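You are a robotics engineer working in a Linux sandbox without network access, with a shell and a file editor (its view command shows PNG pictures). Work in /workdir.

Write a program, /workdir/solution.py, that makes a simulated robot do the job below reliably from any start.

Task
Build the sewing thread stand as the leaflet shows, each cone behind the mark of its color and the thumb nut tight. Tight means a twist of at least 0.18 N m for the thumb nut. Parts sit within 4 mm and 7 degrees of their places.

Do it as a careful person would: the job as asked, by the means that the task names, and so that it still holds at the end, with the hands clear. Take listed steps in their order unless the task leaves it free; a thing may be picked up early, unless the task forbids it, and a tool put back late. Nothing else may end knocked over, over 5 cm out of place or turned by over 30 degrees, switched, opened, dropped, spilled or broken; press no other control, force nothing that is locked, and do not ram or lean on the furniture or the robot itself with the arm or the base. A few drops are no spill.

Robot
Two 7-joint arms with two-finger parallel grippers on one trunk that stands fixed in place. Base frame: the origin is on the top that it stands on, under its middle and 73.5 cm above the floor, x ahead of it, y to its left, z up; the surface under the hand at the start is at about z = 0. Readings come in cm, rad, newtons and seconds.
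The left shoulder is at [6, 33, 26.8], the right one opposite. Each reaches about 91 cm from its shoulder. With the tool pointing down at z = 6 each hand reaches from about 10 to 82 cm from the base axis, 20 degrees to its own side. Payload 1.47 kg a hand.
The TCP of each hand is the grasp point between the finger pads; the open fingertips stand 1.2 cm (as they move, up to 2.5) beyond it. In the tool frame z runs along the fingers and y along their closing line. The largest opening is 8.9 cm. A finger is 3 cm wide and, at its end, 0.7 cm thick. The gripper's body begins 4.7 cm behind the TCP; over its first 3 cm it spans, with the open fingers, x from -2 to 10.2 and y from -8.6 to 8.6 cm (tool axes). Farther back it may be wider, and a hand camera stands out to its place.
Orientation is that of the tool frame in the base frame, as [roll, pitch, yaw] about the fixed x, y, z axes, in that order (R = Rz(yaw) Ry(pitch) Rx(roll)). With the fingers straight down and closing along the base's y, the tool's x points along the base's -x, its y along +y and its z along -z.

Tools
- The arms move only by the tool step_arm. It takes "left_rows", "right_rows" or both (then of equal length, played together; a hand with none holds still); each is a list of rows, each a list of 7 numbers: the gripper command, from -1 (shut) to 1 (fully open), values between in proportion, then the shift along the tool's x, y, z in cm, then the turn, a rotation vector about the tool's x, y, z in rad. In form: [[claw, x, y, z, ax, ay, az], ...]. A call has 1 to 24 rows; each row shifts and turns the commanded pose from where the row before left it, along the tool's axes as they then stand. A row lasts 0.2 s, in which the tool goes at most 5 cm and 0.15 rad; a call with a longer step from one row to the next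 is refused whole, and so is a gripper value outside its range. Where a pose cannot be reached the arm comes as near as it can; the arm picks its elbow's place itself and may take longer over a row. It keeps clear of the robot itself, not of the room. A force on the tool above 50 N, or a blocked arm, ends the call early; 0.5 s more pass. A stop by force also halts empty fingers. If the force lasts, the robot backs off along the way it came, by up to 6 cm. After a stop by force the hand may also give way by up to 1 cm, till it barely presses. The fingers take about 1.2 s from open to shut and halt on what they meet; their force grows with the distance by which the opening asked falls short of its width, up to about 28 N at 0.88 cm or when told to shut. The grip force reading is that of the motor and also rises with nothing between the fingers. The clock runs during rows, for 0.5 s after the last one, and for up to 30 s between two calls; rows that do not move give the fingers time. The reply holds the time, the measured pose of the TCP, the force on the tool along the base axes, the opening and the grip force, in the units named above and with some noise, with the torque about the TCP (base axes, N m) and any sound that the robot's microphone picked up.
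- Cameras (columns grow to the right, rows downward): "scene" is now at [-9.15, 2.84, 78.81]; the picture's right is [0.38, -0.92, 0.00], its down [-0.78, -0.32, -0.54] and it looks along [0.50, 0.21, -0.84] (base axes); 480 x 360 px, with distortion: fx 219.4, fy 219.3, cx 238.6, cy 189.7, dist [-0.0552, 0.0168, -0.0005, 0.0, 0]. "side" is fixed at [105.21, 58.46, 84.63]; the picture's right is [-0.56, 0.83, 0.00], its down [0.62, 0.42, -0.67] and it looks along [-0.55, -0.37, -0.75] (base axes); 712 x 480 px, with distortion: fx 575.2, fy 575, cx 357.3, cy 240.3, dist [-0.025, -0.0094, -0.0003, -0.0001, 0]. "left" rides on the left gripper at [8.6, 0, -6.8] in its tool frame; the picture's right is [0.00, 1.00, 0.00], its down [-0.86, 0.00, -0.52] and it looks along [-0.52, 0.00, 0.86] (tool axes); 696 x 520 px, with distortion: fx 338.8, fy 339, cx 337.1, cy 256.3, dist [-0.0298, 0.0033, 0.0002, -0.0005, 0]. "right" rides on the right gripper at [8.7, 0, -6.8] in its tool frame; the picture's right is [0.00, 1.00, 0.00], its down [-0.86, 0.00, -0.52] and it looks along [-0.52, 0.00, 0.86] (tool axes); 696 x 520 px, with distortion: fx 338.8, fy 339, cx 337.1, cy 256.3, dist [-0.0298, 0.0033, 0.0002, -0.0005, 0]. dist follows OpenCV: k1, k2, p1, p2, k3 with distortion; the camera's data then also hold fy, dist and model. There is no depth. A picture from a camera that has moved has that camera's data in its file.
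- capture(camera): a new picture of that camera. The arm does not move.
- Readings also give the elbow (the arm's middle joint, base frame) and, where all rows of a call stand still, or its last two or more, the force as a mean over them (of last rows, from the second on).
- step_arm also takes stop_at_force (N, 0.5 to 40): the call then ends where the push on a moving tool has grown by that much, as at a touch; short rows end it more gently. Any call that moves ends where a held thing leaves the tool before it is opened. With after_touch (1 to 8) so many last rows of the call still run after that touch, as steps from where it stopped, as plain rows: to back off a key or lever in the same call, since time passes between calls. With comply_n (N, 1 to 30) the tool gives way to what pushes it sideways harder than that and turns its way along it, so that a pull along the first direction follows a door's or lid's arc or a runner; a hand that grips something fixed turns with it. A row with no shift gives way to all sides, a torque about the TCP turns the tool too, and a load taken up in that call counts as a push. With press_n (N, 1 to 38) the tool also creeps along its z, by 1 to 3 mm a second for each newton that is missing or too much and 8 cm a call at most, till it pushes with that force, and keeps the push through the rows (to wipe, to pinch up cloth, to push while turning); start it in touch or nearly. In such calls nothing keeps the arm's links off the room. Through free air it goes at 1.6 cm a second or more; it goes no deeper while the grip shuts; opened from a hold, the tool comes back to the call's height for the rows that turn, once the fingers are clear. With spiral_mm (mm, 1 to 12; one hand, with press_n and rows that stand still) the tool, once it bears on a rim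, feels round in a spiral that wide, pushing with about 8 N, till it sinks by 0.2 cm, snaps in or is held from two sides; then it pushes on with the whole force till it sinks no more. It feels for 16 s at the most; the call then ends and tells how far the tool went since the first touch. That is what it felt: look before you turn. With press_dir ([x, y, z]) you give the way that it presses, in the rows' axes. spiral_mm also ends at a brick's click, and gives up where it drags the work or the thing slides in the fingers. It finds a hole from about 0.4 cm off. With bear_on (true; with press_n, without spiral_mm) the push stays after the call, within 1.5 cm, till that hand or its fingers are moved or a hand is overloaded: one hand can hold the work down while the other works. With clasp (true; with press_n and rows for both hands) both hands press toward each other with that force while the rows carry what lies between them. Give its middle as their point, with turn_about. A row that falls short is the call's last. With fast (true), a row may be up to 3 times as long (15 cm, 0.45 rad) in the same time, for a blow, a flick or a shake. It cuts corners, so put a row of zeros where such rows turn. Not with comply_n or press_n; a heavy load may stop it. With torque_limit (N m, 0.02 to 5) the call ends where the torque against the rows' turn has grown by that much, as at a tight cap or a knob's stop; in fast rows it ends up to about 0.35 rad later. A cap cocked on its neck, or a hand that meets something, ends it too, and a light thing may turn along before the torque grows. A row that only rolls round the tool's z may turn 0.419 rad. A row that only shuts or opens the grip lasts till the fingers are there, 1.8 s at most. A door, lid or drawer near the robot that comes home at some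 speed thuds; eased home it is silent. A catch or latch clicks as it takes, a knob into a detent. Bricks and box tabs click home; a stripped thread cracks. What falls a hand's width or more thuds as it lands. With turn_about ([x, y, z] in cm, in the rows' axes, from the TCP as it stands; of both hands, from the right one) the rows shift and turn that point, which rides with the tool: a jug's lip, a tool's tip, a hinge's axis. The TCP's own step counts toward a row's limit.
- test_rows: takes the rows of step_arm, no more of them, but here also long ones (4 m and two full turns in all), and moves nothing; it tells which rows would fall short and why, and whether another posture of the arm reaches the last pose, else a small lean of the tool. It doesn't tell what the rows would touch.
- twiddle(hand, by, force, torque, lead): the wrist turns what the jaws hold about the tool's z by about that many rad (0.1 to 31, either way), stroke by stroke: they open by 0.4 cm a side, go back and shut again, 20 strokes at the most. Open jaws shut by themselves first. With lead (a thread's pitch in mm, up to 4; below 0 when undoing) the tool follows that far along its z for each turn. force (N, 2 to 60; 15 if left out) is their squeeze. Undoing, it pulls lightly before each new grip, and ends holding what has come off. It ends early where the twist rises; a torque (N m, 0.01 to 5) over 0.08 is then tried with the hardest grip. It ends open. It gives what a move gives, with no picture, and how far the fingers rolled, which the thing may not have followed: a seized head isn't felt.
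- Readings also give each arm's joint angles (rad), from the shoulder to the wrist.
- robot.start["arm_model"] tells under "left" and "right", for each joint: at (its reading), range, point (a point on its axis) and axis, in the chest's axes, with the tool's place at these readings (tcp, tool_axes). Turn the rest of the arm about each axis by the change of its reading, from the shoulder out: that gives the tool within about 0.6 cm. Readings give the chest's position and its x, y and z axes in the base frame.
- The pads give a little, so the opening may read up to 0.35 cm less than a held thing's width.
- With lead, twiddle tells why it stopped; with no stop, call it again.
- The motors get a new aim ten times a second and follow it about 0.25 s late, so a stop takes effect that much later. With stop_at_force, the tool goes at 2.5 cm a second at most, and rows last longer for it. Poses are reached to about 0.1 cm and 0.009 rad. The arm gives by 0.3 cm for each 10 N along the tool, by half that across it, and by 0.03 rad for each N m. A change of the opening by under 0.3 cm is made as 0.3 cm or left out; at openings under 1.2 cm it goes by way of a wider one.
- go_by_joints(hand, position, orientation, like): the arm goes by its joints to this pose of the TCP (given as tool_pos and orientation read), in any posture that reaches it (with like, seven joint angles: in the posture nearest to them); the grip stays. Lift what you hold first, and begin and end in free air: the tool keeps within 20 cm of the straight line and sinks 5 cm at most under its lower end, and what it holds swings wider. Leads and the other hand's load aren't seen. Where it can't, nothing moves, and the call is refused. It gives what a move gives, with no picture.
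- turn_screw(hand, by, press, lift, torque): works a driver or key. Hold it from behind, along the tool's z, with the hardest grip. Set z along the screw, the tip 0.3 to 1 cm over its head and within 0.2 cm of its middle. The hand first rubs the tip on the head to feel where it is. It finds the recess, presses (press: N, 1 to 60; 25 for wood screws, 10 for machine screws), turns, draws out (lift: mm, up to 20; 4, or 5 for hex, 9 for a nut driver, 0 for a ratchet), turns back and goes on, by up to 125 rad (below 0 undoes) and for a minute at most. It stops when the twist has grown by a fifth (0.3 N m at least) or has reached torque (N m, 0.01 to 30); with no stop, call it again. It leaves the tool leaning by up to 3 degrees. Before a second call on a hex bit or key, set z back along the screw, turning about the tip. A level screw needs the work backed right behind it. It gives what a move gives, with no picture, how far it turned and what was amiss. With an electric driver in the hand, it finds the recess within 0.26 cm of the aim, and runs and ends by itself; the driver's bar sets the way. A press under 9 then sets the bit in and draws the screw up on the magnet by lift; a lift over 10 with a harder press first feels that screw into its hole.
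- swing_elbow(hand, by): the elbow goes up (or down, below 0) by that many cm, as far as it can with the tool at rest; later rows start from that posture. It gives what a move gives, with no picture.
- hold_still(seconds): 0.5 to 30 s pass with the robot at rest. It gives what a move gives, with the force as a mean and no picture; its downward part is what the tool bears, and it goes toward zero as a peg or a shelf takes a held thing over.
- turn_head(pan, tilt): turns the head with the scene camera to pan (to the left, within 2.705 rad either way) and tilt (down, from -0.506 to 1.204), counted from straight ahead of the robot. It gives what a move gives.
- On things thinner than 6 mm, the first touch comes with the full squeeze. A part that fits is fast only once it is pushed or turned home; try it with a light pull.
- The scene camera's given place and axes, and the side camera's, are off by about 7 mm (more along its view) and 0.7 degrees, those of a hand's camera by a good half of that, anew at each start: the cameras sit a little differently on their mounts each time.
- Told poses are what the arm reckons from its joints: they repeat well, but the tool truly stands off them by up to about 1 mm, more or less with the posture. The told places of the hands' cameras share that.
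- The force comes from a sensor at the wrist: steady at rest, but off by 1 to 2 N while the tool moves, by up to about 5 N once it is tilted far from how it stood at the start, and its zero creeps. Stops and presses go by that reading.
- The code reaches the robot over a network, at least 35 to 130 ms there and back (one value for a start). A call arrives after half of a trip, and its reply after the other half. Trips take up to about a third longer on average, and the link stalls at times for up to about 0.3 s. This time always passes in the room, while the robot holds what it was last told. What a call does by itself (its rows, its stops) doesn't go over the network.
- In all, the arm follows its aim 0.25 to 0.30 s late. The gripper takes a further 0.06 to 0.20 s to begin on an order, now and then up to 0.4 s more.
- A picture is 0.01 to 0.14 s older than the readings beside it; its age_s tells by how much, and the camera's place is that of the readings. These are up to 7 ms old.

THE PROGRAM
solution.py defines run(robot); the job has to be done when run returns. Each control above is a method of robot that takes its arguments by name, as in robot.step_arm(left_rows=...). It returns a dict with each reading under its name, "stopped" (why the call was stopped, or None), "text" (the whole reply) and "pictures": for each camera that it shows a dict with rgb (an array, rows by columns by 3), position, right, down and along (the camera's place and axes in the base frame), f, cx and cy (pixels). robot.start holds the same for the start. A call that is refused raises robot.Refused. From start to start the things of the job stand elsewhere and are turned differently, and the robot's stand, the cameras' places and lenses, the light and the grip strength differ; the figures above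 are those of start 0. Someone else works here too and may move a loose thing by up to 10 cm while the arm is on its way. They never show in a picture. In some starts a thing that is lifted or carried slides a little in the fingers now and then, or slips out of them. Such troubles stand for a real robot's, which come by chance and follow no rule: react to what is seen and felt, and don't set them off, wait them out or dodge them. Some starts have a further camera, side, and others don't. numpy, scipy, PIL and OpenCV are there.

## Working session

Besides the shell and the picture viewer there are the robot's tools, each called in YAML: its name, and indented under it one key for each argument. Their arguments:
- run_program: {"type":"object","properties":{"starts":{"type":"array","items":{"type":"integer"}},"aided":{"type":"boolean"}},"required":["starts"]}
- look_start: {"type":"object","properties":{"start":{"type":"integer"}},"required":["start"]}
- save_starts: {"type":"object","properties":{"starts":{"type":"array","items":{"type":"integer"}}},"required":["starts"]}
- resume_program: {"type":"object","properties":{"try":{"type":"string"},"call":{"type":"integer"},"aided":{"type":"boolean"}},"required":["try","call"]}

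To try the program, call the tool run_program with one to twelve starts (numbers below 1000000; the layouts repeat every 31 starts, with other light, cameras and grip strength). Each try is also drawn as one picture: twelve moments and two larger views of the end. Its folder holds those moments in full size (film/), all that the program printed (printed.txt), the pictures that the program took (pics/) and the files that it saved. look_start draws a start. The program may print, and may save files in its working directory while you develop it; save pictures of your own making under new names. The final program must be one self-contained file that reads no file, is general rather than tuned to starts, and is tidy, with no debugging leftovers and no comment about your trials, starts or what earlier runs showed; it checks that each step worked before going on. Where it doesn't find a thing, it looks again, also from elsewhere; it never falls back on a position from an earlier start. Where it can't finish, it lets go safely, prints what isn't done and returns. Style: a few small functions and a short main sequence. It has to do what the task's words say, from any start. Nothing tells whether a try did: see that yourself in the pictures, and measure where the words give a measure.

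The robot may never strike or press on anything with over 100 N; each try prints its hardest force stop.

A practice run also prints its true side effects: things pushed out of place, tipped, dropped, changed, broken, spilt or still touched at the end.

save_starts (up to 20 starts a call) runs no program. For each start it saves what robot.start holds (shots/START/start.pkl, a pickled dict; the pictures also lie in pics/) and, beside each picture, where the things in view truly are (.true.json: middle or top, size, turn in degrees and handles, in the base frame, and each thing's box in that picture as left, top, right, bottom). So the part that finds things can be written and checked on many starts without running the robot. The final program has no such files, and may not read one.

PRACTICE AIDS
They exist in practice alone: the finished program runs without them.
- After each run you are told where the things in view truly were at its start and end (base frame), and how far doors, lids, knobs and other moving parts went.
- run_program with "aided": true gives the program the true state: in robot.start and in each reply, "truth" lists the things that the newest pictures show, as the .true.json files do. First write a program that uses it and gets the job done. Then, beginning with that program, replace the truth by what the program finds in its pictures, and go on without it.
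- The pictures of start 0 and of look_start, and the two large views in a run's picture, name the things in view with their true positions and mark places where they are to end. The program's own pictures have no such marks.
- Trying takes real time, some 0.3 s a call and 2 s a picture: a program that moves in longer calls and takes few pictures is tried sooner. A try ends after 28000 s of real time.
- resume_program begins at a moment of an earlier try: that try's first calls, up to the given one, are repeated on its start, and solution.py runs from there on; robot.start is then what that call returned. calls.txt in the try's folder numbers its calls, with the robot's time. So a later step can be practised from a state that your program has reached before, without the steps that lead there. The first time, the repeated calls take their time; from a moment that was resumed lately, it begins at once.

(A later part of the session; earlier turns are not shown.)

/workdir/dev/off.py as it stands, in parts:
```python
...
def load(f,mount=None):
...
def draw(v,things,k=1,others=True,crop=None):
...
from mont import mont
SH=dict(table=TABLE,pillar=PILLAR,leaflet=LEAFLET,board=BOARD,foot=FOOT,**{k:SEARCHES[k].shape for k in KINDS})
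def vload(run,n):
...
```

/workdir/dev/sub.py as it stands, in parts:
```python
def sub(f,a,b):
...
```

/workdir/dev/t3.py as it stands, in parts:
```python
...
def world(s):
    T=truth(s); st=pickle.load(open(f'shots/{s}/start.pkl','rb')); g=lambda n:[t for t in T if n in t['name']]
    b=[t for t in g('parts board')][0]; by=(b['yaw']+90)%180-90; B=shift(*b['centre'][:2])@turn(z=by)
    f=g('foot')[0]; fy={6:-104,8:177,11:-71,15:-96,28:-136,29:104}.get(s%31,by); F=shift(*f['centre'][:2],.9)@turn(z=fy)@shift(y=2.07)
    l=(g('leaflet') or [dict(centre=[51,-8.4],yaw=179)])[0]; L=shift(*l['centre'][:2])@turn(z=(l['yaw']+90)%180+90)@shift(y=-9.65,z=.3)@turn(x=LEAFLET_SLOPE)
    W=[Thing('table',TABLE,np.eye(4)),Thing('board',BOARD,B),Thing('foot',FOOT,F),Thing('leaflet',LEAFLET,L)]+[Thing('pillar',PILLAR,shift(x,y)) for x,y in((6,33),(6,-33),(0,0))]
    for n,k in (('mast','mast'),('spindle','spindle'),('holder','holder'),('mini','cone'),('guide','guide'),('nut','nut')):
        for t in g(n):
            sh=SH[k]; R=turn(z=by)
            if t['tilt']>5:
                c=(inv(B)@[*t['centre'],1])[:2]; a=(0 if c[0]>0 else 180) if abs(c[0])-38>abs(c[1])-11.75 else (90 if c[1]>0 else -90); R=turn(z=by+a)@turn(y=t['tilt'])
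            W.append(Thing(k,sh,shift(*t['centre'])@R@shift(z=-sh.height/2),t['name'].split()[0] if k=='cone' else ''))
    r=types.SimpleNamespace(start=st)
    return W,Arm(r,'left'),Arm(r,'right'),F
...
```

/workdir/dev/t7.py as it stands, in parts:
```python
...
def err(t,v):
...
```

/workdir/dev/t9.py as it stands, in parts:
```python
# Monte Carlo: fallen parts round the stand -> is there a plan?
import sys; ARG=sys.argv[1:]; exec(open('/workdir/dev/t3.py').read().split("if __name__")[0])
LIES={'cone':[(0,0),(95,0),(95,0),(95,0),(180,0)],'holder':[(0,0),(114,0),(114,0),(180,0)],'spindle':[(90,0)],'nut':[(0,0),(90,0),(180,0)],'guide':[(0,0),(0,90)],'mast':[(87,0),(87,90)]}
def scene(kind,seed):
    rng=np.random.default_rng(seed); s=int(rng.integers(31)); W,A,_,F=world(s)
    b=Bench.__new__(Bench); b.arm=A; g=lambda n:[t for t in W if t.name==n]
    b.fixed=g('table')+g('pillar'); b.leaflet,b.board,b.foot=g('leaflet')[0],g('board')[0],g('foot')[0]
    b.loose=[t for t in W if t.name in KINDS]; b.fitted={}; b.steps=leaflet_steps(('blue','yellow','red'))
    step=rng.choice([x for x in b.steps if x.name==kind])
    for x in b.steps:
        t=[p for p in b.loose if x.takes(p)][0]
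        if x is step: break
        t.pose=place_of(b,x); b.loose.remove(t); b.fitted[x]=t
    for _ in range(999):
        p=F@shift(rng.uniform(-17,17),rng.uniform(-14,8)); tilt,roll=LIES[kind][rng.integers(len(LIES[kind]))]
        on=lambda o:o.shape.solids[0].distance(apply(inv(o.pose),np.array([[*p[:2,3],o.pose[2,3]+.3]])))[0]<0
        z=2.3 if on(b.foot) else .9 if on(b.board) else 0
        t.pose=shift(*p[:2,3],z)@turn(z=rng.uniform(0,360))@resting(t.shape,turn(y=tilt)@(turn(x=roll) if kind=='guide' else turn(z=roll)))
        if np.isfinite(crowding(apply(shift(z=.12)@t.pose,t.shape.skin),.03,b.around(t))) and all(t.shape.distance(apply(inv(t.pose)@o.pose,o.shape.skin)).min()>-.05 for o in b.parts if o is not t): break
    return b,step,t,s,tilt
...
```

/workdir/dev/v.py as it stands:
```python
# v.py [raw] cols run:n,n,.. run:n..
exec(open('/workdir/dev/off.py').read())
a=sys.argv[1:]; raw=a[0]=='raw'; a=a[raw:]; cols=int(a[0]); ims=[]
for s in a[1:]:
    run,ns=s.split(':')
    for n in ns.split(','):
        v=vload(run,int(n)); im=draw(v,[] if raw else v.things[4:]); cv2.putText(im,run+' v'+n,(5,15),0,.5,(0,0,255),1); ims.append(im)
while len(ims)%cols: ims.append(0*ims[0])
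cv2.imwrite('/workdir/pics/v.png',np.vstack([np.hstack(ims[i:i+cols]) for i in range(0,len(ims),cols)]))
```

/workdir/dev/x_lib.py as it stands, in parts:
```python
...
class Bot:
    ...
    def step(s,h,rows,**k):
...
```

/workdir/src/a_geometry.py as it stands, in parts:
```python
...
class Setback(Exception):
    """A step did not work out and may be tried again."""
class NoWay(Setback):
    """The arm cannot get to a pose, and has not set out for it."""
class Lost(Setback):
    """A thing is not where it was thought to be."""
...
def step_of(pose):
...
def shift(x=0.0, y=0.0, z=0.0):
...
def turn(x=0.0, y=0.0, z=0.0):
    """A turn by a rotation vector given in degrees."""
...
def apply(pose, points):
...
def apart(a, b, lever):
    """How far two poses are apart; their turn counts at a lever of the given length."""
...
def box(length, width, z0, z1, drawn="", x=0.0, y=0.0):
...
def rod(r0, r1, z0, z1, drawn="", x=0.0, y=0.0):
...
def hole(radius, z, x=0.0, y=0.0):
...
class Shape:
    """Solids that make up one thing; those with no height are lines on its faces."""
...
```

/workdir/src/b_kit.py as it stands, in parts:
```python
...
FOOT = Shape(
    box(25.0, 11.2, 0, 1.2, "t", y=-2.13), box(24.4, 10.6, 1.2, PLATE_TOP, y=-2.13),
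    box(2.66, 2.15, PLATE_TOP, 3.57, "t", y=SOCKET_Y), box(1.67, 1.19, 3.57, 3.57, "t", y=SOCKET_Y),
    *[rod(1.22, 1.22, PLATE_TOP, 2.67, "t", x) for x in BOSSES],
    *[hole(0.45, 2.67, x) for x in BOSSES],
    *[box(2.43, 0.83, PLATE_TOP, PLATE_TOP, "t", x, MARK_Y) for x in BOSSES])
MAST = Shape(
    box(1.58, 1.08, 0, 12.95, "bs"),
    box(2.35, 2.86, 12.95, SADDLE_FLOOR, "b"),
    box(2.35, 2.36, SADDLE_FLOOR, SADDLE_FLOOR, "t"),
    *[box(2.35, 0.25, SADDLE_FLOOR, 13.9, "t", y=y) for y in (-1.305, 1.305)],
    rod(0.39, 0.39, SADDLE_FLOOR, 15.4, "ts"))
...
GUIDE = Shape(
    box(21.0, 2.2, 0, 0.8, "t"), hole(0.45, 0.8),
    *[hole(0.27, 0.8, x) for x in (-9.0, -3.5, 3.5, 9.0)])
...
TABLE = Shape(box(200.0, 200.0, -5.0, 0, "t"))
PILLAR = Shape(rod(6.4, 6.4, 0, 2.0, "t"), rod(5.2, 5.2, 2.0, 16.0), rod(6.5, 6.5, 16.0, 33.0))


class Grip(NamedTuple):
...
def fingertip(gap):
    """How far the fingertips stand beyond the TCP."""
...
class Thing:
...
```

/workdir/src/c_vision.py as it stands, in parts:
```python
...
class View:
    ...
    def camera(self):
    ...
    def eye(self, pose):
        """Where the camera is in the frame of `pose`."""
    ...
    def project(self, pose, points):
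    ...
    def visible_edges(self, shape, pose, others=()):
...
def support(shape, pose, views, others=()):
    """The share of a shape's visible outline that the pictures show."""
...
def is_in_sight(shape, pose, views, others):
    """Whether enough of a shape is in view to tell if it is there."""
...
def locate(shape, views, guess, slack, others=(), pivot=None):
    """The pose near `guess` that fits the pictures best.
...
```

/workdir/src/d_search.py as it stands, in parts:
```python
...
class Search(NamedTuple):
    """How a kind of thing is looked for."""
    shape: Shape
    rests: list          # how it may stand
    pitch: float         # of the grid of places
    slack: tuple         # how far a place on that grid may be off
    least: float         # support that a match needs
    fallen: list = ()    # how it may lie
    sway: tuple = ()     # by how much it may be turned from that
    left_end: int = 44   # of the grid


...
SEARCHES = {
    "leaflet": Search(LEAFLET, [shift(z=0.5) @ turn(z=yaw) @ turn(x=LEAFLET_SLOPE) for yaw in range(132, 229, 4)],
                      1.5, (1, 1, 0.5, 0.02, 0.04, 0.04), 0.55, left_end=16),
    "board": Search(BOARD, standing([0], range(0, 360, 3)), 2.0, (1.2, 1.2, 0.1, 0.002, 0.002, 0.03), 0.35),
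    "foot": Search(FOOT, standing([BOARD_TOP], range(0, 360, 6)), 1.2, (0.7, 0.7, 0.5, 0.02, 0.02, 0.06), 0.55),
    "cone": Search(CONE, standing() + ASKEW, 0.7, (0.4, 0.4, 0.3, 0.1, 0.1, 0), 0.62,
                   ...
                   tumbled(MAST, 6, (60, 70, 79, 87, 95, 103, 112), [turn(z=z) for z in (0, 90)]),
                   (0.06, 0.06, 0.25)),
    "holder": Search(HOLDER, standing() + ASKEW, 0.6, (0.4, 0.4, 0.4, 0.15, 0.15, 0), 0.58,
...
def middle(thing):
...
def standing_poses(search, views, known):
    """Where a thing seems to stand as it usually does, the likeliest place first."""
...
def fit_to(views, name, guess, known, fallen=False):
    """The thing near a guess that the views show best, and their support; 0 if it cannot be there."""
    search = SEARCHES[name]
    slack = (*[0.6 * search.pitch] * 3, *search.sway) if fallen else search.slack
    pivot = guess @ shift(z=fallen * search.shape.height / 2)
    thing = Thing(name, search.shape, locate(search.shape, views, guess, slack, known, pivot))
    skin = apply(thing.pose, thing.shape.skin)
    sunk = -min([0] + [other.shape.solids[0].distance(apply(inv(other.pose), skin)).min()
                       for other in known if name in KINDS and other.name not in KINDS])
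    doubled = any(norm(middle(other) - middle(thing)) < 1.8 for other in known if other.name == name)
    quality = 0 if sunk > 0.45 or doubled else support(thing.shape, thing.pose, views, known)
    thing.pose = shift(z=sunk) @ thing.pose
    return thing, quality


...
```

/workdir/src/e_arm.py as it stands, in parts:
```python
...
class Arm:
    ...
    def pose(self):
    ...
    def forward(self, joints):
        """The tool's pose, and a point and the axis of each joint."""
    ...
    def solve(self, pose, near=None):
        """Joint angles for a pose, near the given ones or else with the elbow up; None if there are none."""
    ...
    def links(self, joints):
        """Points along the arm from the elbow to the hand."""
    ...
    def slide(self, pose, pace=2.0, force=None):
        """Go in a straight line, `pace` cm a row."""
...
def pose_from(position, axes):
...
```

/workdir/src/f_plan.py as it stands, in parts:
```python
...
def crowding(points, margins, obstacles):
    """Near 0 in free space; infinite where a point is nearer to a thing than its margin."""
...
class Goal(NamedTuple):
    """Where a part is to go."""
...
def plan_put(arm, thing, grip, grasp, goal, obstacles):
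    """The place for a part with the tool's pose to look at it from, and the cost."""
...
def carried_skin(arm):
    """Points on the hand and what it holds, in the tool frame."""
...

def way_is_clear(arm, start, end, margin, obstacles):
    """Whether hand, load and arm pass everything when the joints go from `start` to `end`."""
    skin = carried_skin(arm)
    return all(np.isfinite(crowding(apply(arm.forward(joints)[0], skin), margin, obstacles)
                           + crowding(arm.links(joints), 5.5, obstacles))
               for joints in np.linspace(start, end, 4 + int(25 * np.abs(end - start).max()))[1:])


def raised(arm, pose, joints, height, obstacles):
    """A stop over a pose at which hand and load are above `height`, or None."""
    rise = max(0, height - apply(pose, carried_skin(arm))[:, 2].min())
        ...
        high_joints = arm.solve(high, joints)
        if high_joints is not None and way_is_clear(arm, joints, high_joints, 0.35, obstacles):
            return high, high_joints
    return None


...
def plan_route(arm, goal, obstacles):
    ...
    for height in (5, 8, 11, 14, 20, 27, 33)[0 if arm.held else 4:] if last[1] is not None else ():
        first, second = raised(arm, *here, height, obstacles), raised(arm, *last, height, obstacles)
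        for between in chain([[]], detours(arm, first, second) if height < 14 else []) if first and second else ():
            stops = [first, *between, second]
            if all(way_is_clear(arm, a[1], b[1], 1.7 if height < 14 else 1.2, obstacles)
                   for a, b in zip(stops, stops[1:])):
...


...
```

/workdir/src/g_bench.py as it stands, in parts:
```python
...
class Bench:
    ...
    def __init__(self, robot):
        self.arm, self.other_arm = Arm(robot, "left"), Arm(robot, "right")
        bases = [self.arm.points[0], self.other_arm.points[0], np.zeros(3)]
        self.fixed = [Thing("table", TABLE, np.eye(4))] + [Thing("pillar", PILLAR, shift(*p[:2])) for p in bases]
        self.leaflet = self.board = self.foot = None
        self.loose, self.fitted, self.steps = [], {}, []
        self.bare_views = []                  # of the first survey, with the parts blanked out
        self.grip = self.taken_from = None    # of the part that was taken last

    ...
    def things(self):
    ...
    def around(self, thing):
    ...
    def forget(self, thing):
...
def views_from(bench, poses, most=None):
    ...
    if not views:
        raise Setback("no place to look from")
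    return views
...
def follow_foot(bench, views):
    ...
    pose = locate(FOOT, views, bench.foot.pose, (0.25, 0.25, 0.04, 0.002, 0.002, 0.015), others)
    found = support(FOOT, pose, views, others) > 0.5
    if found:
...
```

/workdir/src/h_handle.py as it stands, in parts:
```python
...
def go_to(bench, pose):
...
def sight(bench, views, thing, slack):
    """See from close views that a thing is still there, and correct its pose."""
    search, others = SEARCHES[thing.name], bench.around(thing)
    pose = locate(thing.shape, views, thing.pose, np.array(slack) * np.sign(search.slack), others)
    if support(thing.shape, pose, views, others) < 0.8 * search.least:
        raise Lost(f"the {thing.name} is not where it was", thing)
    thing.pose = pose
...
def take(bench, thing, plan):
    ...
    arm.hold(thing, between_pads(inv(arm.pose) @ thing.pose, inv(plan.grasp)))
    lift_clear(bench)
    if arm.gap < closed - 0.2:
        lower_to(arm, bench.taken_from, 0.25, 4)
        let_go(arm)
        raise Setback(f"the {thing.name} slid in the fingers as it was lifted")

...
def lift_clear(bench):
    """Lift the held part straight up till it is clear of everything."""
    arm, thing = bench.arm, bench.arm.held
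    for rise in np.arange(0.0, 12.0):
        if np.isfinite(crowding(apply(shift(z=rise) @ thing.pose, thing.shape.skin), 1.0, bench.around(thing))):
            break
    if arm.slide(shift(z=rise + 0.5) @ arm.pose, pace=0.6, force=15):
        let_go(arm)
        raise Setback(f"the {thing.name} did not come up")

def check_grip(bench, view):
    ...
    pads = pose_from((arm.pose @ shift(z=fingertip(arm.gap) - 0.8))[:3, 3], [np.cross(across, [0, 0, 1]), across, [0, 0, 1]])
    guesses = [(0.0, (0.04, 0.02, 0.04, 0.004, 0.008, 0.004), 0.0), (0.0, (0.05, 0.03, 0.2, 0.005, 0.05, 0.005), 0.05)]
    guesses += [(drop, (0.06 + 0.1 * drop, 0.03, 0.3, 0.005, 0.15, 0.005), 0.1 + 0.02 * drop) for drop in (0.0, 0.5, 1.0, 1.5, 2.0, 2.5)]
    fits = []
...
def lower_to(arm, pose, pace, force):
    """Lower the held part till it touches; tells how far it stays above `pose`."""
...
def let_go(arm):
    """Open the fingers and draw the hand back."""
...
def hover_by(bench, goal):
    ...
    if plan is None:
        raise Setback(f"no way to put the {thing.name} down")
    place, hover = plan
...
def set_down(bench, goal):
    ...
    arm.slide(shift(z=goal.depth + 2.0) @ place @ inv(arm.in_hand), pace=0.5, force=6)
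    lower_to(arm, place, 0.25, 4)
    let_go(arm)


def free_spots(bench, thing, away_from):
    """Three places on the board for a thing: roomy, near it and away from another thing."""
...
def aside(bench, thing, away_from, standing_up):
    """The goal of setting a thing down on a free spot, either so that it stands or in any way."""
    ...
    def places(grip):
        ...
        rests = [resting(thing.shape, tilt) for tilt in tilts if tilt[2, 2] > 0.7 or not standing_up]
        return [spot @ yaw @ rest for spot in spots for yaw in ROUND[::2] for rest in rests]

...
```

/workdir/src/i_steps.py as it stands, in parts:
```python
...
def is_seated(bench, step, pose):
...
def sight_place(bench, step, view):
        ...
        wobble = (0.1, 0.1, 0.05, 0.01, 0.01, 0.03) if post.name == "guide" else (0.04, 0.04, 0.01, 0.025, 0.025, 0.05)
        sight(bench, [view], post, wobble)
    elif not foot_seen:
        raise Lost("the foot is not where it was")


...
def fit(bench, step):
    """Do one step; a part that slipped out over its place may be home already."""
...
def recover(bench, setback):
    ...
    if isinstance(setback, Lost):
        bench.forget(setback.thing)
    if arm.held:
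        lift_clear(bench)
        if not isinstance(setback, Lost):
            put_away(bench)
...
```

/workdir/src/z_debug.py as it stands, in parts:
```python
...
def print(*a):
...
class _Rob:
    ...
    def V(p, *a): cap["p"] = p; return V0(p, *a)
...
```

```bash
cd /workdir && cat > dev/t13.py <<'E'
import sys; ARG=sys.argv[1:]; exec(open('/workdir/dev/t7.py').read().split("if __name__")[0])
import re
out=[]
for d in sorted(glob.glob('/workdir/runs/'+ARG[0])):
    txt=open(d+'/log.txt').read(); run=os.path.basename(d); first=re.findall(r'PUT [^\n]*\n[^\n]*grip v(\d+)',txt)
    for n in re.findall(r'grip v(\d+)',txt):
        v=vload(run,int(n)); t=v.things[v.held]; e0=err(t,v); gap=pickle.load(open(d+'/v%03d.pkl'%int(n),'rb'))['gap']
        if e0 is None: continue
        others=[o for o in v.things if o is not t]; across=v.tool[:3,1]; p0=t.pose
        pads = pose_from((v.tool @ shift(z=fingertip(gap) - 0.8))[:3, 3], [np.cross(across, [0, 0, 1]), across, [0, 0, 1]])
        G = [(0.0, (0.04, 0.02, 0.04, 0.004, 0.008, 0.004)), (0.0, (0.05, 0.03, 0.2, 0.005, 0.05, 0.005))]+[(drop, (0.06 + 0.1 * drop, 0.03, 0.3, 0.005, 0.15, 0.005)) for drop in (0.0, 0.5, 1.0, 1.5, 2.0, 2.5)]
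        H=[]
        for drop,slack in G:
            t.pose=locate(t.shape,[v],shift(z=-drop)@p0,slack,others,pads); H.append([support(t.shape,t.pose,[v],others),norm(err(t,v)[:3]),*(step_of(inv(pads)@t.pose@inv(p0)@pads)*[10,10,10,57,57,57])])
        out.append((run,n,t.name,n in first,norm(e0[:3]),np.array(H)))
pickle.dump(out,open('dev/t13.pkl','wb'))
E
OMP_NUM_THREADS=1 python dev/t13.py '01[3-6]_*'; python - <<'E'
import pickle,numpy as np
np.set_printoptions(precision=2,suppress=True,linewidth=200)
O=pickle.load(open('/workdir/dev/t13.pkl','rb')); drops=np.array([0,0,0,.5,1,1.5,2,2.5])
for a,b,c in ((.05,.1,.02),(.05,.15,.03),(.08,.15,.03),(.08,.2,.03),(.1,.2,.04),(.1,.25,.04)):
    d=np.r_[0,a,[b]*6]+c*drops; bad=[];E=[]
    for run,n,name,first,e0,H in O:
        k=np.argmax(H[:,0]-d); E.append(H[k,1])
        if H[k,1]>2.5 and (e0<2.5 or first): bad.append('%s:%s %s%s %.1f>%.1f'%(run[1:3]+run[9:],n,name[:2],'F'*first,e0,H[k,1]))
    print(a,b,c,len(O),'%.2f'%np.mean(E),bad)
for run,n,name,first,e0,H in O:
    if first and e0>3: print(run,n,name,'%.1f'%e0,H[:,0],H[:,1].round(0),H[np.argmax(H[:,0]),2:])
E
```

```text
0.05 0.1 0.02 253 1.38 ['1522:88 spF 2.2>3.5', '1524:18 maF 1.0>4.1', '1628:33 maF 4.4>2.8', '1628:128 coF 3.6>2.6']
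0.05 0.15 0.03 253 1.36 ['1628:33 maF 4.4>3.9', '1628:128 coF 3.6>2.6']
0.08 0.15 0.03 253 1.35 ['1628:33 maF 4.4>3.9', '1628:128 coF 3.6>2.6']
0.08 0.2 0.03 253 1.35 ['1628:33 maF 4.4>3.9', '1628:128 coF 3.6>2.6']
0.1 0.2 0.04 253 1.35 ['1628:33 maF 4.4>3.9', '1628:128 coF 3.6>2.6']
0.1 0.25 0.04 253 1.36 ['1628:33 maF 4.4>3.9', '1628:120 hoF 1.9>3.4', '1628:128 coF 3.6>2.6']
013_start0 39 holder 20.6 [0.3  0.18 0.45 0.44 0.36 0.71 0.71 0.64] [21. 21. 21. 15. 11.  1.  1.  3.] [  4.11  -0.01 -19.21  -0.    -1.18  -0.  ]
013_start11 79 cone 15.4 [0.16 0.41 0.46 0.96 0.96 0.96 0.96 0.96] [15. 10.  8.  1.  1.  1.  1.  1.] [  0.27   0.34 -15.3   -0.04   0.02   0.02]
014_start0 81 cone 7.0 [0.29 0.88 0.87 0.87 0.87 0.86 0.42 0.37] [ 7.  1.  1.  1.  1.  1.  8. 19.] [-0.2   0.07 -5.78 -0.07 -1.36  0.  ]
014_start15 72 guide 3.8 [0.55 0.95 0.91 0.91 0.91 0.89 0.47 0.32] [ 4.  1.  1.  1.  1.  1. 13. 30.] [ 0.14  0.06 -0.67  0.01 -3.99 -0.  ]
016_start28 33 mast 4.4 [0.59 0.71 0.66 0.77 0.51 0.52 0.32 0.35] [ 4.  4.  4.  3.  8.  7. 22. 29.] [-1.06  0.23  2.12  0.01  0.36  0.01]
016_start28 128 cone 3.6 [0.9  0.94 0.94 0.94 0.94 0.94 0.53 0.34] [ 3.  2.  2.  2.  2.  2.  7. 15.] [-0.3   0.12 -2.16 -0.21 -1.29  0.  ]
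```

```bash
cd /workdir && grep -n "SPINDLE = " src/b_kit.py && cat dev/sub.py && python - <<'E'
exec(open('/workdir/dev/sub.py').read())
sub('h_handle','0.005, 0.05, 0.005), 0.05)]','0.005, 0.05, 0.005), 0.08)]')
sub('h_handle','0.1 + 0.02 * drop)','0.16 + 0.03 * drop)')
E
cat runs/016_start30/printed.txt | cut -c1-120 | head -8; grep -n "guide v\|HUNT guide" runs/016_start28/log.txt | cut -c1-150 | head; grep -n "HUNT mast" runs/016_start30/log.txt | cut -c1-150 | head -3; grep "loose v" runs/016_start28/log.txt | tail -2 | cut -c1-100;  grep "loose v" runs/016_start30/log.txt | tail -2 | cut -c1-60
```

```text
21:SPINDLE = Shape(rod(0.28, 0.4, 0, 0.12, "b"), rod(0.4, 0.4, 0.12, 7.88, "bts"), rod(0.4, 0.28, 7.88, 8.0, "t"))
def sub(f,a,b):
    f='/workdir/src/'+f+'.py' if '/' not in f else f
    s=open(f).read(); assert s.count(a)==1,(f,a,s.count(a))
    open(f,'w').write(s.replace(a,b))
[73] TEST DROP mast [49.  5.  6.]
[74] Setback: the mast slipped out.
[116] Setback: the mast cannot be reached.
[145] Setback: the mast cannot be reached.
[173] Setback: the mast cannot be reached.
[201] Setback: the mast cannot be reached.
[229] Setback: the mast cannot be reached.
[257] Setback: the mast cannot be reached.
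301:[714 1361s]    fallen guide v136 [([66.5, 26.1, 1.3], 2, 0.97), ([66.5, 26.1, 1.3], 2, 0.97), ([66.5, 26.1, 1.3], 2, 0.97), ([63.4, 23.9, 1.4], 3,
302:[728 1408s]    fallen guide v145 [([66.4, 26.1, 1.3], 0, 0.95), ([66.4, 26.1, 1.3], 0, 0.95), ([66.4, 26.1, 1.3], 1, 0.95), ([66.4, 26.1, 1.3], 0,
303:[728 1408s] HUNT guide v136 [([66.4, 26.1, 1.3], 'err(mm) [-0.7  0.8  0.1] tilt 0.3/180')]
316:[771 1476s]    fallen guide v150 [([54.5, 23.9, 3.5], 99, 0.76), ([55.6, 23.8, 2.5], 99, 0.65), ([53.1, 25.2, 4.2], 120, 0.61), ([54.0, 24.0, 6.2]
317:[785 1523s]    fallen guide v159 [([55.4, 23.9, 3.6], 103, 0.86), ([55.4, 23.9, 3.6], 103, 0.86), ([54.4, 23.9, 3.4], 88, 0.83), ([54.5, 24.2, 3.5
318:[785 1523s] HUNT guide v150 [([55.4, 23.9, 3.6], 'err(mm) [10.1 -0.2  1.7] tilt 102.9/90')]
28:[116 220s] HUNT mast v19 [([56.5, 1.4, 1.1], 'err(mm) [-0.8 -0.2  0. ] tilt 85.8/86')]
[954 1811s]   loose v207 n[18, 15, 2] g[55, 24, 3] missing []
[982 1863s]   loose v216 n[18, 15, 2] g[54, 24, 3] missing []
[313 563s]   loose v85 c[32, 8, 4] c[25, 8, 4] c[74, 9, 4] g
[341 612s]   loose v94 c[32, 8, 4] c[25, 8, 4] c[74, 8, 4] g
```

```bash
cd /workdir && python dev/v.py 2 016_start28:159,160 016_start30:28,29
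```

```text
(no output)
```

View /workdir/pics/v.png

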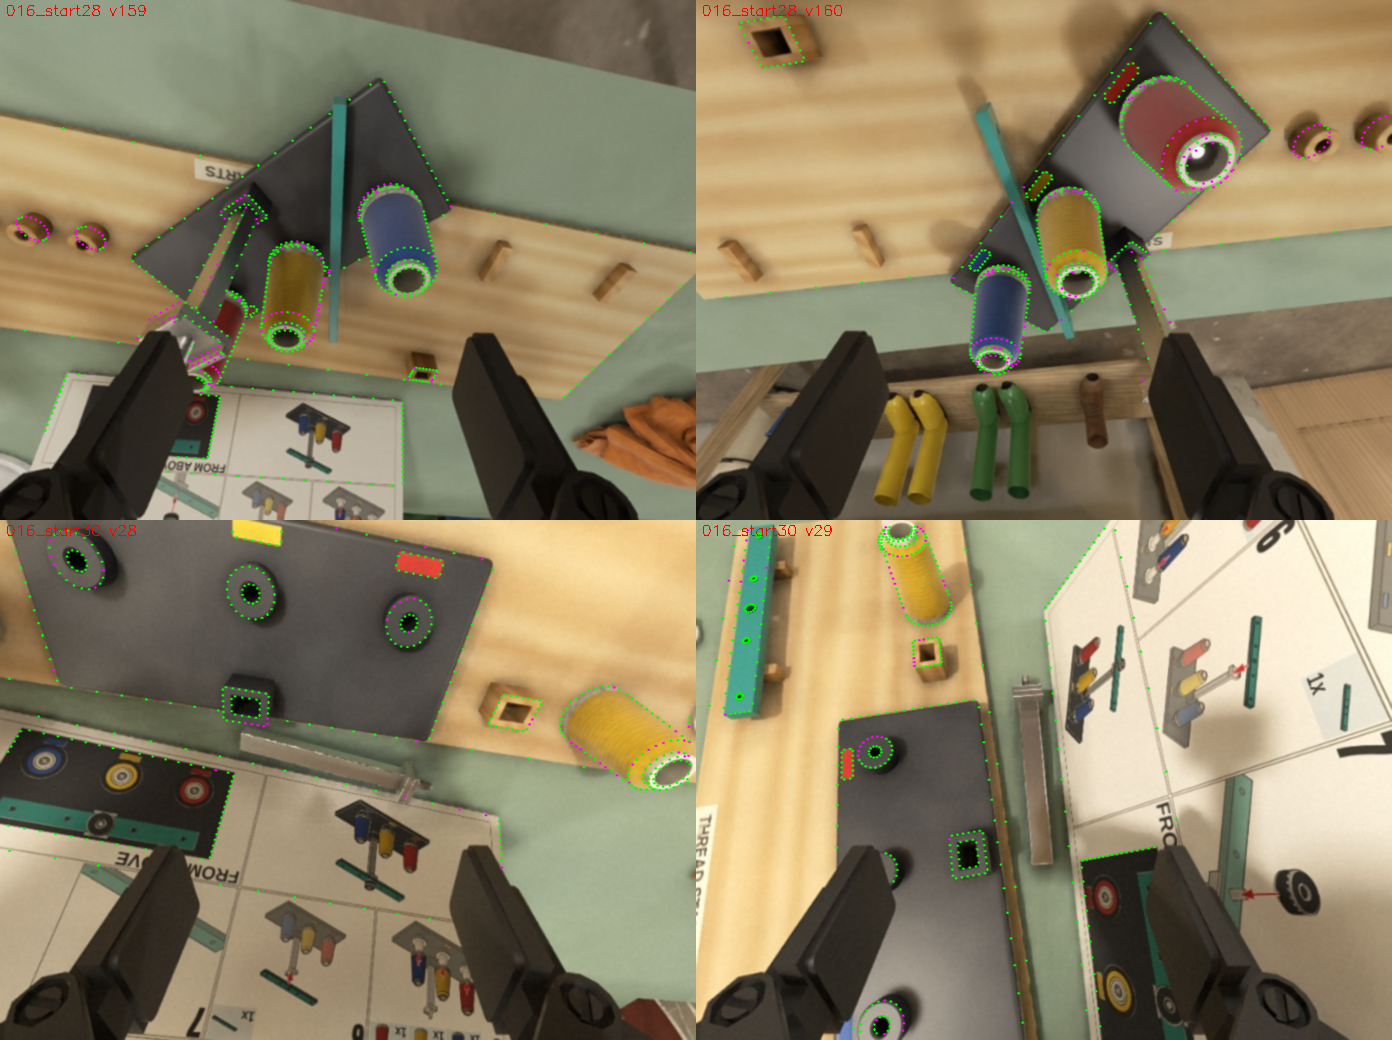

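```bash
cd /workdir && cat > dev/tri.py <<'E'
exec(open('/workdir/dev/off.py').read())
def ray(v,px):
    d=v.camera[:3,:3]@inv(v.lens)@[*px,1]; return v.camera[:3,3],d/norm(d)
def tri(*a):
    A=0;b=0
    for v,px in a:
        o,d=ray(v,px); M=np.eye(3)-np.outer(d,d); A=A+M; b=b+M@o
    p=np.linalg.solve(A,b); return p,[v.project(np.eye(4),p[None])[0]-px for v,px in a]
a,b=vload('016_start3',88),vload('016_start3',89)
print(a.camera[:3,3],b.camera[:3,3],step_of(b.tool))
print(tri((a,(374,388)),(b,(1146-696,107))))
print(tri((a,(372,432)),(b,(1224-696,98))))
print(tri((a,(262,412)),(b,(1228-696,215))))
print(tri((a,(126,380)),(b,(1284-696,311+0))))
E
python dev/tri.py; python - <<'E'
import cv2
im=cv2.imread('/workdir/start0/pics/000_side.png'); cv2.imwrite('/workdir/pics/a.png',cv2.resize(im[0:260,200:650],None,fx=2.5,fy=2.5,interpolation=cv2.INTER_CUBIC))
E
```

```text
[ 0.42 24.64 24.08] [-6.34 11.52 26.96] [-6.93 11.17 16.37  2.77 -0.24  1.29]
(array([7.62, 1.87, 9.54]), [array([3.4 , 4.37]), array([-1.74,  6.76])])
(array([ 8.37, -3.84,  9.46]), [array([-2.34, -2.85]), array([ 1.27, -4.91])])
(array([-0.69,  0.32, 11.1 ]), [array([0.95, 0.99]), array([-0.57,  1.89])])
(array([-7.4 ,  3.18, 13.16]), [array([21.62, 31.35]), array([-36.41,  48.93])])
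```

View /workdir/pics/a.png

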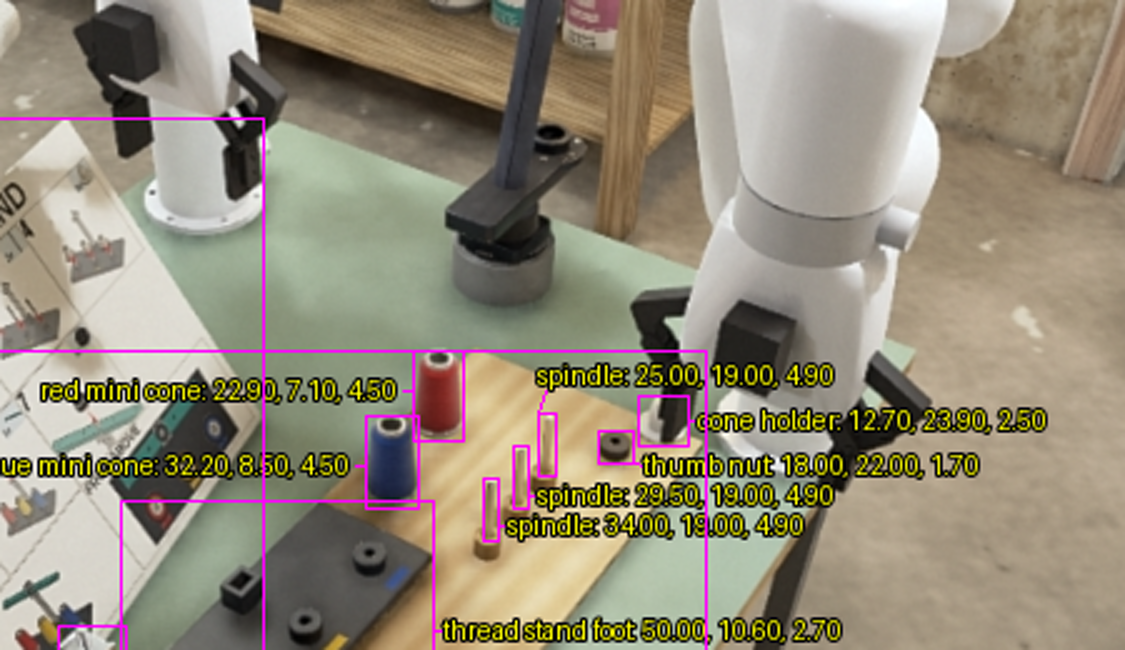

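```bash
cd /workdir && python - <<'E'
exec(open('/workdir/dev/sub.py').read())
sub('b_kit','''rod(6.5, 6.5, 16.0, 33.0))
''','''rod(6.5, 6.5, 16.0, 33.0))
TRUNK = Shape(rod(5.2, 5.2, 0, 8.0, "t"), box(21.0, 6.5, 7.0, 11.5, x=-2.0), rod(3.5, 3.5, 11.5, 40.0, x=-2.5))
''')
sub('g_bench','''        bases = [self.arm.points[0], self.other_arm.points[0], np.zeros(3)]
        self.fixed = [Thing("table", TABLE, np.eye(4))] + [Thing("pillar", PILLAR, shift(*p[:2])) for p in bases]
''','''        self.fixed = [Thing("table", TABLE, np.eye(4)), Thing("trunk", TRUNK, np.eye(4))]
        self.fixed += [Thing("pillar", PILLAR, shift(*arm.points[0, :2])) for arm in (self.arm, self.other_arm)]
''')
# leaving a tight spot may be tighter than entering it
sub('f_plan','''def way_is_clear(arm, start, end, margin, obstacles):
    """Whether hand, load and arm pass everything when the joints go from `start` to `end`."""
    skin = carried_skin(arm)
    return all(np.isfinite(crowding(apply(arm.forward(joints)[0], skin), margin, obstacles)
                           + crowding(arm.links(joints), 5.5, obstacles))''','''def way_is_clear(arm, start, end, margins, obstacles):
    """Whether hand and arm keep their margins when the joints go from `start` to `end`."""
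    skin = carried_skin(arm)
    return all(np.isfinite(crowding(apply(arm.forward(joints)[0], skin), margins[0], obstacles)
                           + crowding(arm.links(joints), margins[1], obstacles))''')
sub('f_plan','def raised(arm, pose, joints, height, obstacles):','def raised(arm, pose, joints, height, margins, obstacles):')
sub('f_plan','way_is_clear(arm, joints, high_joints, 0.35, obstacles)','way_is_clear(arm, joints, high_joints, margins, obstacles)')
sub('f_plan','''        first, second = raised(arm, *here, height, obstacles), raised(arm, *last, height, obstacles)
''','''        second = raised(arm, *last, height, (0.35, 5.5), obstacles)
        first = raised(arm, *here, height, (0.35, 5.5), obstacles) or raised(arm, *here, height, (0.1, 4.0), obstacles)
''')
sub('f_plan','1.7 if height < 14 else 1.2, obstacles)','(1.7 if height < 14 else 1.2, 5.5), obstacles)')
sub('g_bench','raise Setback("no place to look from")','raise NoWay("no place to look from")')
sub('g_bench','found = support(FOOT, pose, views, others) > 0.5','found = support(FOOT, pose, views, others) > 0.35')
sub('g_bench','self.grip = self.taken_from = None    # of the part that was taken last','self.grip = self.taken_from = self.lifted_to = None    # of the part that was taken last')
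sub('h_handle','''    search, others = SEARCHES[thing.name], bench.around(thing)
    pose = locate(''','''    search, others = SEARCHES[thing.name], bench.around(thing)
    if not is_in_sight(thing.shape, thing.pose, views, others):
        return
    pose = locate(''')
sub('h_handle','''    lift_clear(bench)
    if arm.gap < closed - 0.2:
        lower_to(arm, bench.taken_from, 0.25, 4)
        let_go(arm)
''','''    lift_clear(bench)
    bench.lifted_to = arm.pose
    if arm.gap < closed - 0.2:
        put_back(bench)
''')
sub('h_handle','raise Setback(f"no way to put the {thing.name} down")','raise NoWay(f"no way to put the {thing.name} down")')
sub('h_handle','''    lower_to(arm, place, 0.25, 4)
    let_go(arm)


def free_spots''','''    lower_to(arm, shift(z=-0.4) @ place, 0.25, 4)
    let_go(arm)


def put_back(bench):
    """Put the held part down again as it was picked up."""
    if apart(bench.arm.pose, bench.lifted_to, 20) > 1.0:
        go_to(bench, bench.lifted_to)
    lower_to(bench.arm, bench.taken_from, 0.25, 4)
    let_go(bench.arm)


def free_spots''')
sub('h_handle','return [spot @ yaw @ rest for spot in spots','return [spot @ shift(z=0.4) @ yaw @ rest for spot in spots')
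sub('h_handle','''    arm, thing = bench.arm, bench.arm.held
    goals = [aside(bench, thing, thing, standing_up) for standing_up in (True, False)]
    for goal in goals:
        if plan_put(arm, thing, bench.grip, inv(arm.in_hand), goal, bench.around(thing))[0]:
            return set_down(bench, goal)
    return set_down(bench, Goal(lambda grip: [bench.taken_from], 2.5))
''','''    for standing_up in (True, False):
        with suppress(NoWay):
            return set_down(bench, aside(bench, bench.arm.held, bench.arm.held, standing_up))
    return put_back(bench)
''')
sub('i_steps','''        sight(bench, [view], post, wobble)
''','''        sight(bench, [view], post, wobble)
        if not is_seated(bench, step.onto, post.pose):
            raise Lost(f"the {step.onto} has left its place", post)
''')
sub('i_steps','''        bench.forget(setback.thing)
    if arm.held:''','''        bench.forget(setback.thing)
    if isinstance(setback, NoWay) and arm.pose[2, 3] < 25:
        arm.slide(shift(z=6.0) @ arm.pose, pace=0.5, force=8)
    if arm.held:''')
sub('/workdir/dev/off.py','SH=dict(table=TABLE,','SH=dict(table=TABLE,trunk=TRUNK,')
sub('/workdir/dev/t3.py',"+[Thing('pillar',PILLAR,shift(x,y)) for x,y in((6,33),(6,-33),(0,0))]","+[Thing('pillar',PILLAR,shift(x,y)) for x,y in((6,33),(6,-33))]+[Thing('trunk',TRUNK,np.eye(4))]")
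sub('/workdir/dev/t9.py',"g('table')+g('pillar')","g('table')+g('pillar')+g('trunk')")
E
cat > dev/t14.py <<'E'
exec(open('/workdir/dev/off.py').read())
run='016_start1'; ref=vload(run,16); V=[vload(run,n) for n in range(1,16)]
for v in V: v.mount=ref.mount
known=[t for t in ref.things if t.name!='mast']; m=[t for t in ref.things if t.name=='mast'][0]
T=[x for x in V[0].truth if x['name']=='mast'][0]; print(T); B=[t for t in known if t.name=='board'][0]
true=shift(*T['centre'][:2],.9)@turn(z=T['yaw'])
print('logged',middle(m),step_of(m.pose),support(MAST,m.pose,V[:9],known))
p=locate(MAST,V[:9],true,(.1,.1,.1,.01,.01,.03),known); print('true',step_of(p),support(MAST,p,V[:9],known),[round(support(MAST,p,[v],known),2) for v in V])
for g in standing_poses(SEARCHES['mast'],V[:9],known)[:5]:
    print('guess',step_of(g))
    for k in range(3):
        t,q=fit_to(V[:9],'mast',g,known); print('    ',step_of(t.pose),'%.2f'%q)
m2=Thing('mast',MAST,p)
cv2.imwrite('pics/a.png',np.vstack([np.hstack([cv2.resize(draw(V[k],th,3,crop=(middle(m2),110)),(440,440)) for k in (0,4,5,7)]) for th in ([m],[m2])]))
E
OMP_NUM_THREADS=1 python dev/t14.py
```

```text
{'name': 'mast', 'centre': [68.6, 11.5, 8.7], 'size': [2.4, 2.9, 15.5], 'yaw': -176.0, 'tilt': 0, 'foot_top_z': [0.9, 16.4]}
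logged [68.72 11.61  8.63] [68.88 11.77  0.93  0.03  0.   -1.56] 0.532347504621072
true [68.6  11.49  0.98  0.    0.   -3.07] 0.7649186256781193 [np.float64(0.73), np.float64(0.0), np.float64(0.0), np.float64(0.0), np.float64(0.76), np.float64(0.77), np.float64(0.82), np.float64(0.74), np.float64(0.3), np.float64(0.83), np.float64(0.48), np.float64(0.0), np.float64(0.48), np.float64(0.62), np.float64(0.06)]
guess [68.8  11.2   0.9   0.    0.    1.57]
     [68.88 11.72  0.92 -0.   -0.03  1.59] 0.53
     [68.72 11.32  0.89 -0.02  0.    1.55] 0.50
     [68.83 11.74  0.96  0.   -0.03  1.6 ] 0.53
guess [46.6  -2.    0.9   0.    0.    1.31]
     [46.7  -2.32  1.94  0.02  0.01  1.39] 0.00
     [46.57 -1.94  1.46  0.   -0.    1.4 ] 0.00
     [47.1  -2.3   2.05  0.02  0.    1.39] 0.00
guess [49.   -2.    0.9   0.    0.    1.31]
     [49.2  -2.32  2.05  0.03 -0.02  1.32] 0.00
     [49.21 -2.34  2.07  0.01 -0.02  1.31] 0.00
     [49.26 -2.37  1.98  0.01 -0.02  1.38] 0.00
guess [44.2  -2.    0.9   0.    0.    2.88]
     [44.56 -2.08  1.51  0.02  0.04  2.97] 0.00
     [44.28 -2.16  1.46  0.01  0.01  2.96] 0.00
     [44.15 -2.18  1.17  0.02 -0.    2.99] 0.00
guess [35.2  18.4   0.9   0.    0.    2.36]
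     [35.07 18.86  0.89 -0.    0.    2.34] 0.13
     [35.06 18.86  0.89 -0.    0.    2.34] 0.13
     [35.04 18.86  0.89 -0.    0.    2.35] 0.14
```

View /workdir/pics/a.png

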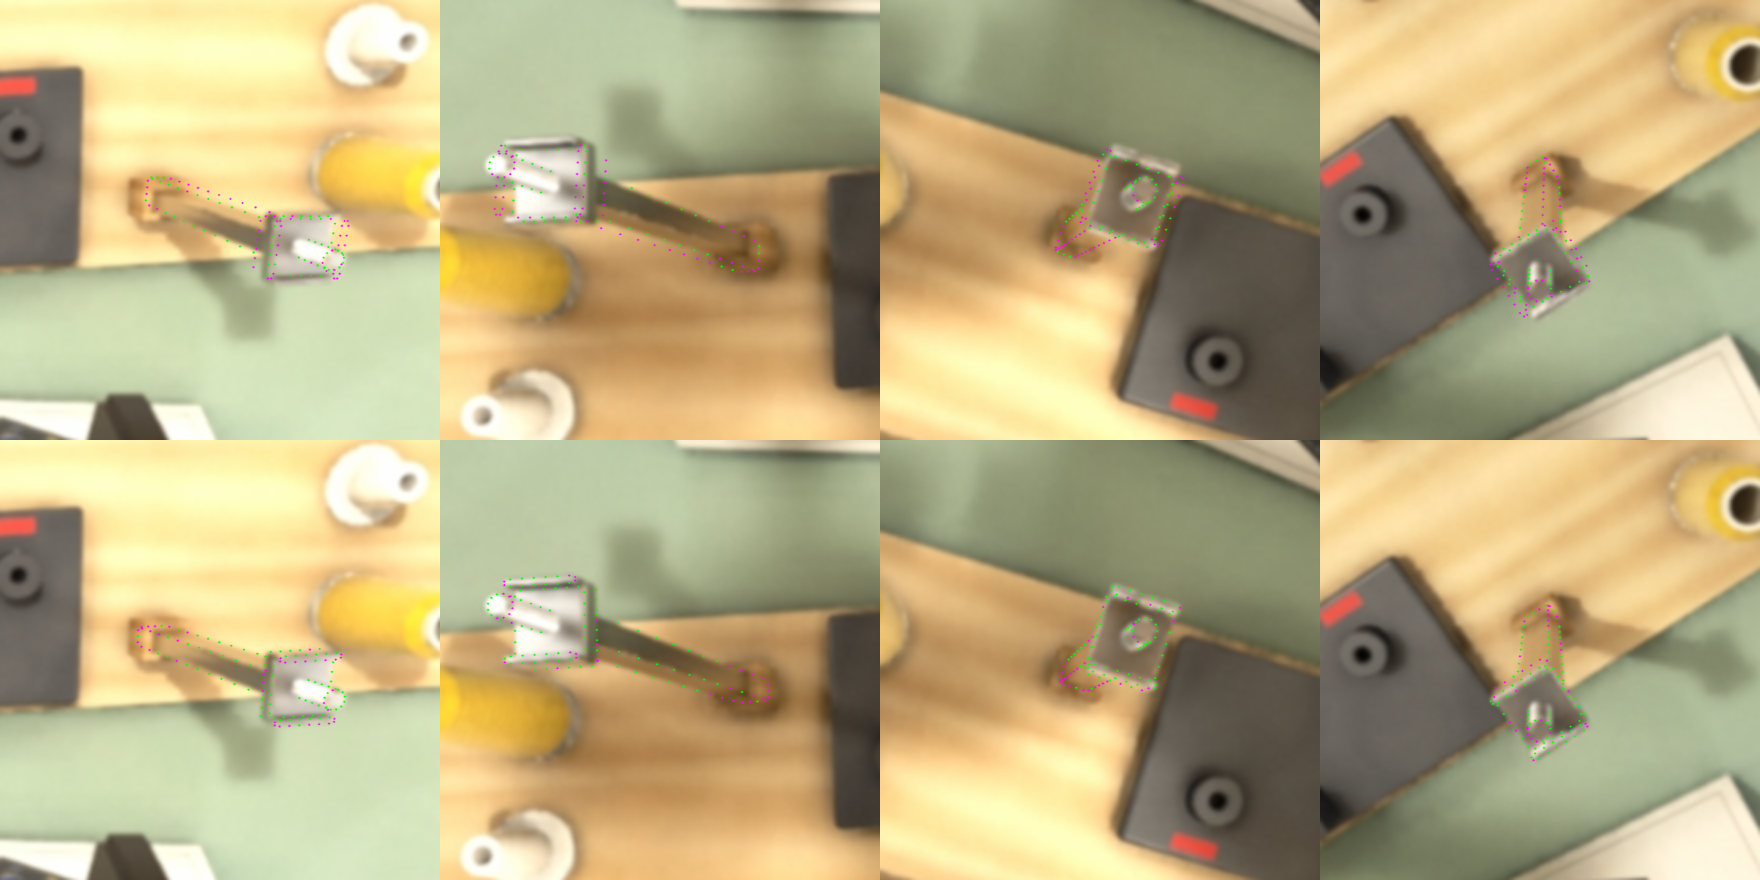

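```bash
cd /workdir && python - <<'E'
exec(open('/workdir/dev/sub.py').read())
sub('d_search','''    left_end: int = 44   # of the grid
''','''    twins: tuple = (0,)  # turns about its axis after which it looks much the same
    left_end: int = 44   # of the grid
''')
sub('d_search','(0.06, 0.06, 0.25)),','(0.06, 0.06, 0.25), twins=(0, 90)),')
sub('d_search','''    thing = Thing(name, search.shape, locate(search.shape, views, guess, slack, known, pivot))
''','''    poses = [locate(search.shape, views, guess @ turn(z=twin), slack, known, pivot) for twin in search.twins]
    seen, pose = max(((support(search.shape, pose, views, known), pose) for pose in poses), key=lambda fit: fit[0])
    thing = Thing(name, search.shape, pose)
''')
sub('d_search','''    quality = 0 if sunk > 0.45 or doubled else support(thing.shape, thing.pose, views, known)
    thing.pose = shift(z=sunk) @ thing.pose
    return thing, quality
''','''    thing.pose = shift(z=sunk) @ thing.pose
    return thing, 0 if sunk > 0.45 or doubled else seen
''')
E
cat > dev/t15.py <<'E'
# guide model variants on logged sights / grips
import sys; ARG=sys.argv[1:]; exec(open('/workdir/dev/t7.py').read().split("if __name__")[0])
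import re
L=[]
for d in sorted(glob.glob('/workdir/runs/01[3-6]_*')):
    txt=open(d+'/log.txt').read(); run=os.path.basename(d)
    L+=[(run,int(n)) for n in re.findall(r'sight v(\d+) guide',txt)]+[(run,k) for k in (1,6,7)]
V=[vload(*x) for x in L]
for v,(run,n) in zip(V,L):
    if n<10: r=vload(run,16); v.mount=r.mount; v.things=r.things
def var(drawn,both): return Shape(box(21.0,2.2,0,.8,drawn),*[h for z in ((0,.8) if both else (.8,)) for h in [hole(.45,z)]+[hole(.27,z,x) for x in (-9,-3.5,3.5,9)]])
for label,sh in (('old',GUIDE),('bt',var('bt',1)),('bts',var('bts',1))):
    R=[]
    for v,l in zip(V,L):
        G=[t for t in v.things if t.name=='guide']
        if not G: continue
        t=copy(G[0]); t.shape=sh; others=[o for o in v.things if o is not G[0]]
        if err(t,v) is None or not is_in_sight(sh,t.pose,[v],others): continue
        t.pose=locate(sh,[v],t.pose,(.2,.2,.1,.02,.02,.02),others); e=err(t,v); R.append([support(sh,t.pose,[v],others),*np.abs(e[:3]),e[2],len(v.visible_edges(sh,t.pose,others))/len(sh.rows)])
    R=np.array(R); print(label,len(R),R.mean(0),np.percentile(R[:,0],[0,10]),np.percentile(R[:,5],[0,10]),flush=True)
    C=[vload('016_start28',n) for n in (159,160,161)]; known=[t for t in C[0].things if t.name!='guide']; T=[x for x in C[0].truth if 'guide' in x['name']][0]
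    for dx in (0,1):
        g=shift(*T['centre'])@turn(z=T['yaw'])@turn(x=90-12*dx)@shift(x=dx,z=-.4); t=Thing('guide',sh,locate(sh,C,g,(.5,.5,.5,.3,.06,.05),known)); print('   edge',err(t,C[0]),support(sh,t.pose,C,known))
E
OMP_NUM_THREADS=1 python dev/t15.py
```

```text
Traceback (most recent call last):
  File "/workdir/dev/t15.py", line 8, in <module>
    V=[vload(*x) for x in L]
       ~~~~~^^^^
  File "<string>", line 29, in vload
FileNotFoundError: [Errno 2] No such file or directory: '/workdir/runs/013_start15/v001.pkl'
```

```bash
cd /workdir && sed -i "s/^V=\[vload/L=[x for x in L if x[0]!='013_start15']; V=[vload/" dev/t15.py && OMP_NUM_THREADS=1 python dev/t15.py
```

```text
old 125 [0.96 0.41 0.48 0.4  0.1  0.87] [0.82 0.89] [0.47 0.7 ]
   edge [-0.05 -0.29  1.23 88.38 90.  ] 0.9523809523809523
   edge [-0.06 -0.24  1.22 88.35 90.  ] 0.9523809523809523
bt 125 [0.95 0.4  0.5  0.4  0.06 0.49] [0.85 0.89] [0.27 0.36]
   edge [-0.45 -0.37  0.71 90.57 90.  ] 0.9049180327868852
   edge [ 0.47  8.95  0.47 78.17 90.  ] 0.5826086956521739
bts 125 [0.95 0.39 0.51 0.39 0.06 0.49] [0.86 0.88] [0.27 0.36]
   edge [-0.44 -0.31  0.58 90.49 90.  ] 0.9164086687306502
   edge [-0.14 -0.14  0.69 88.81 90.  ] 0.9178885630498533
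```

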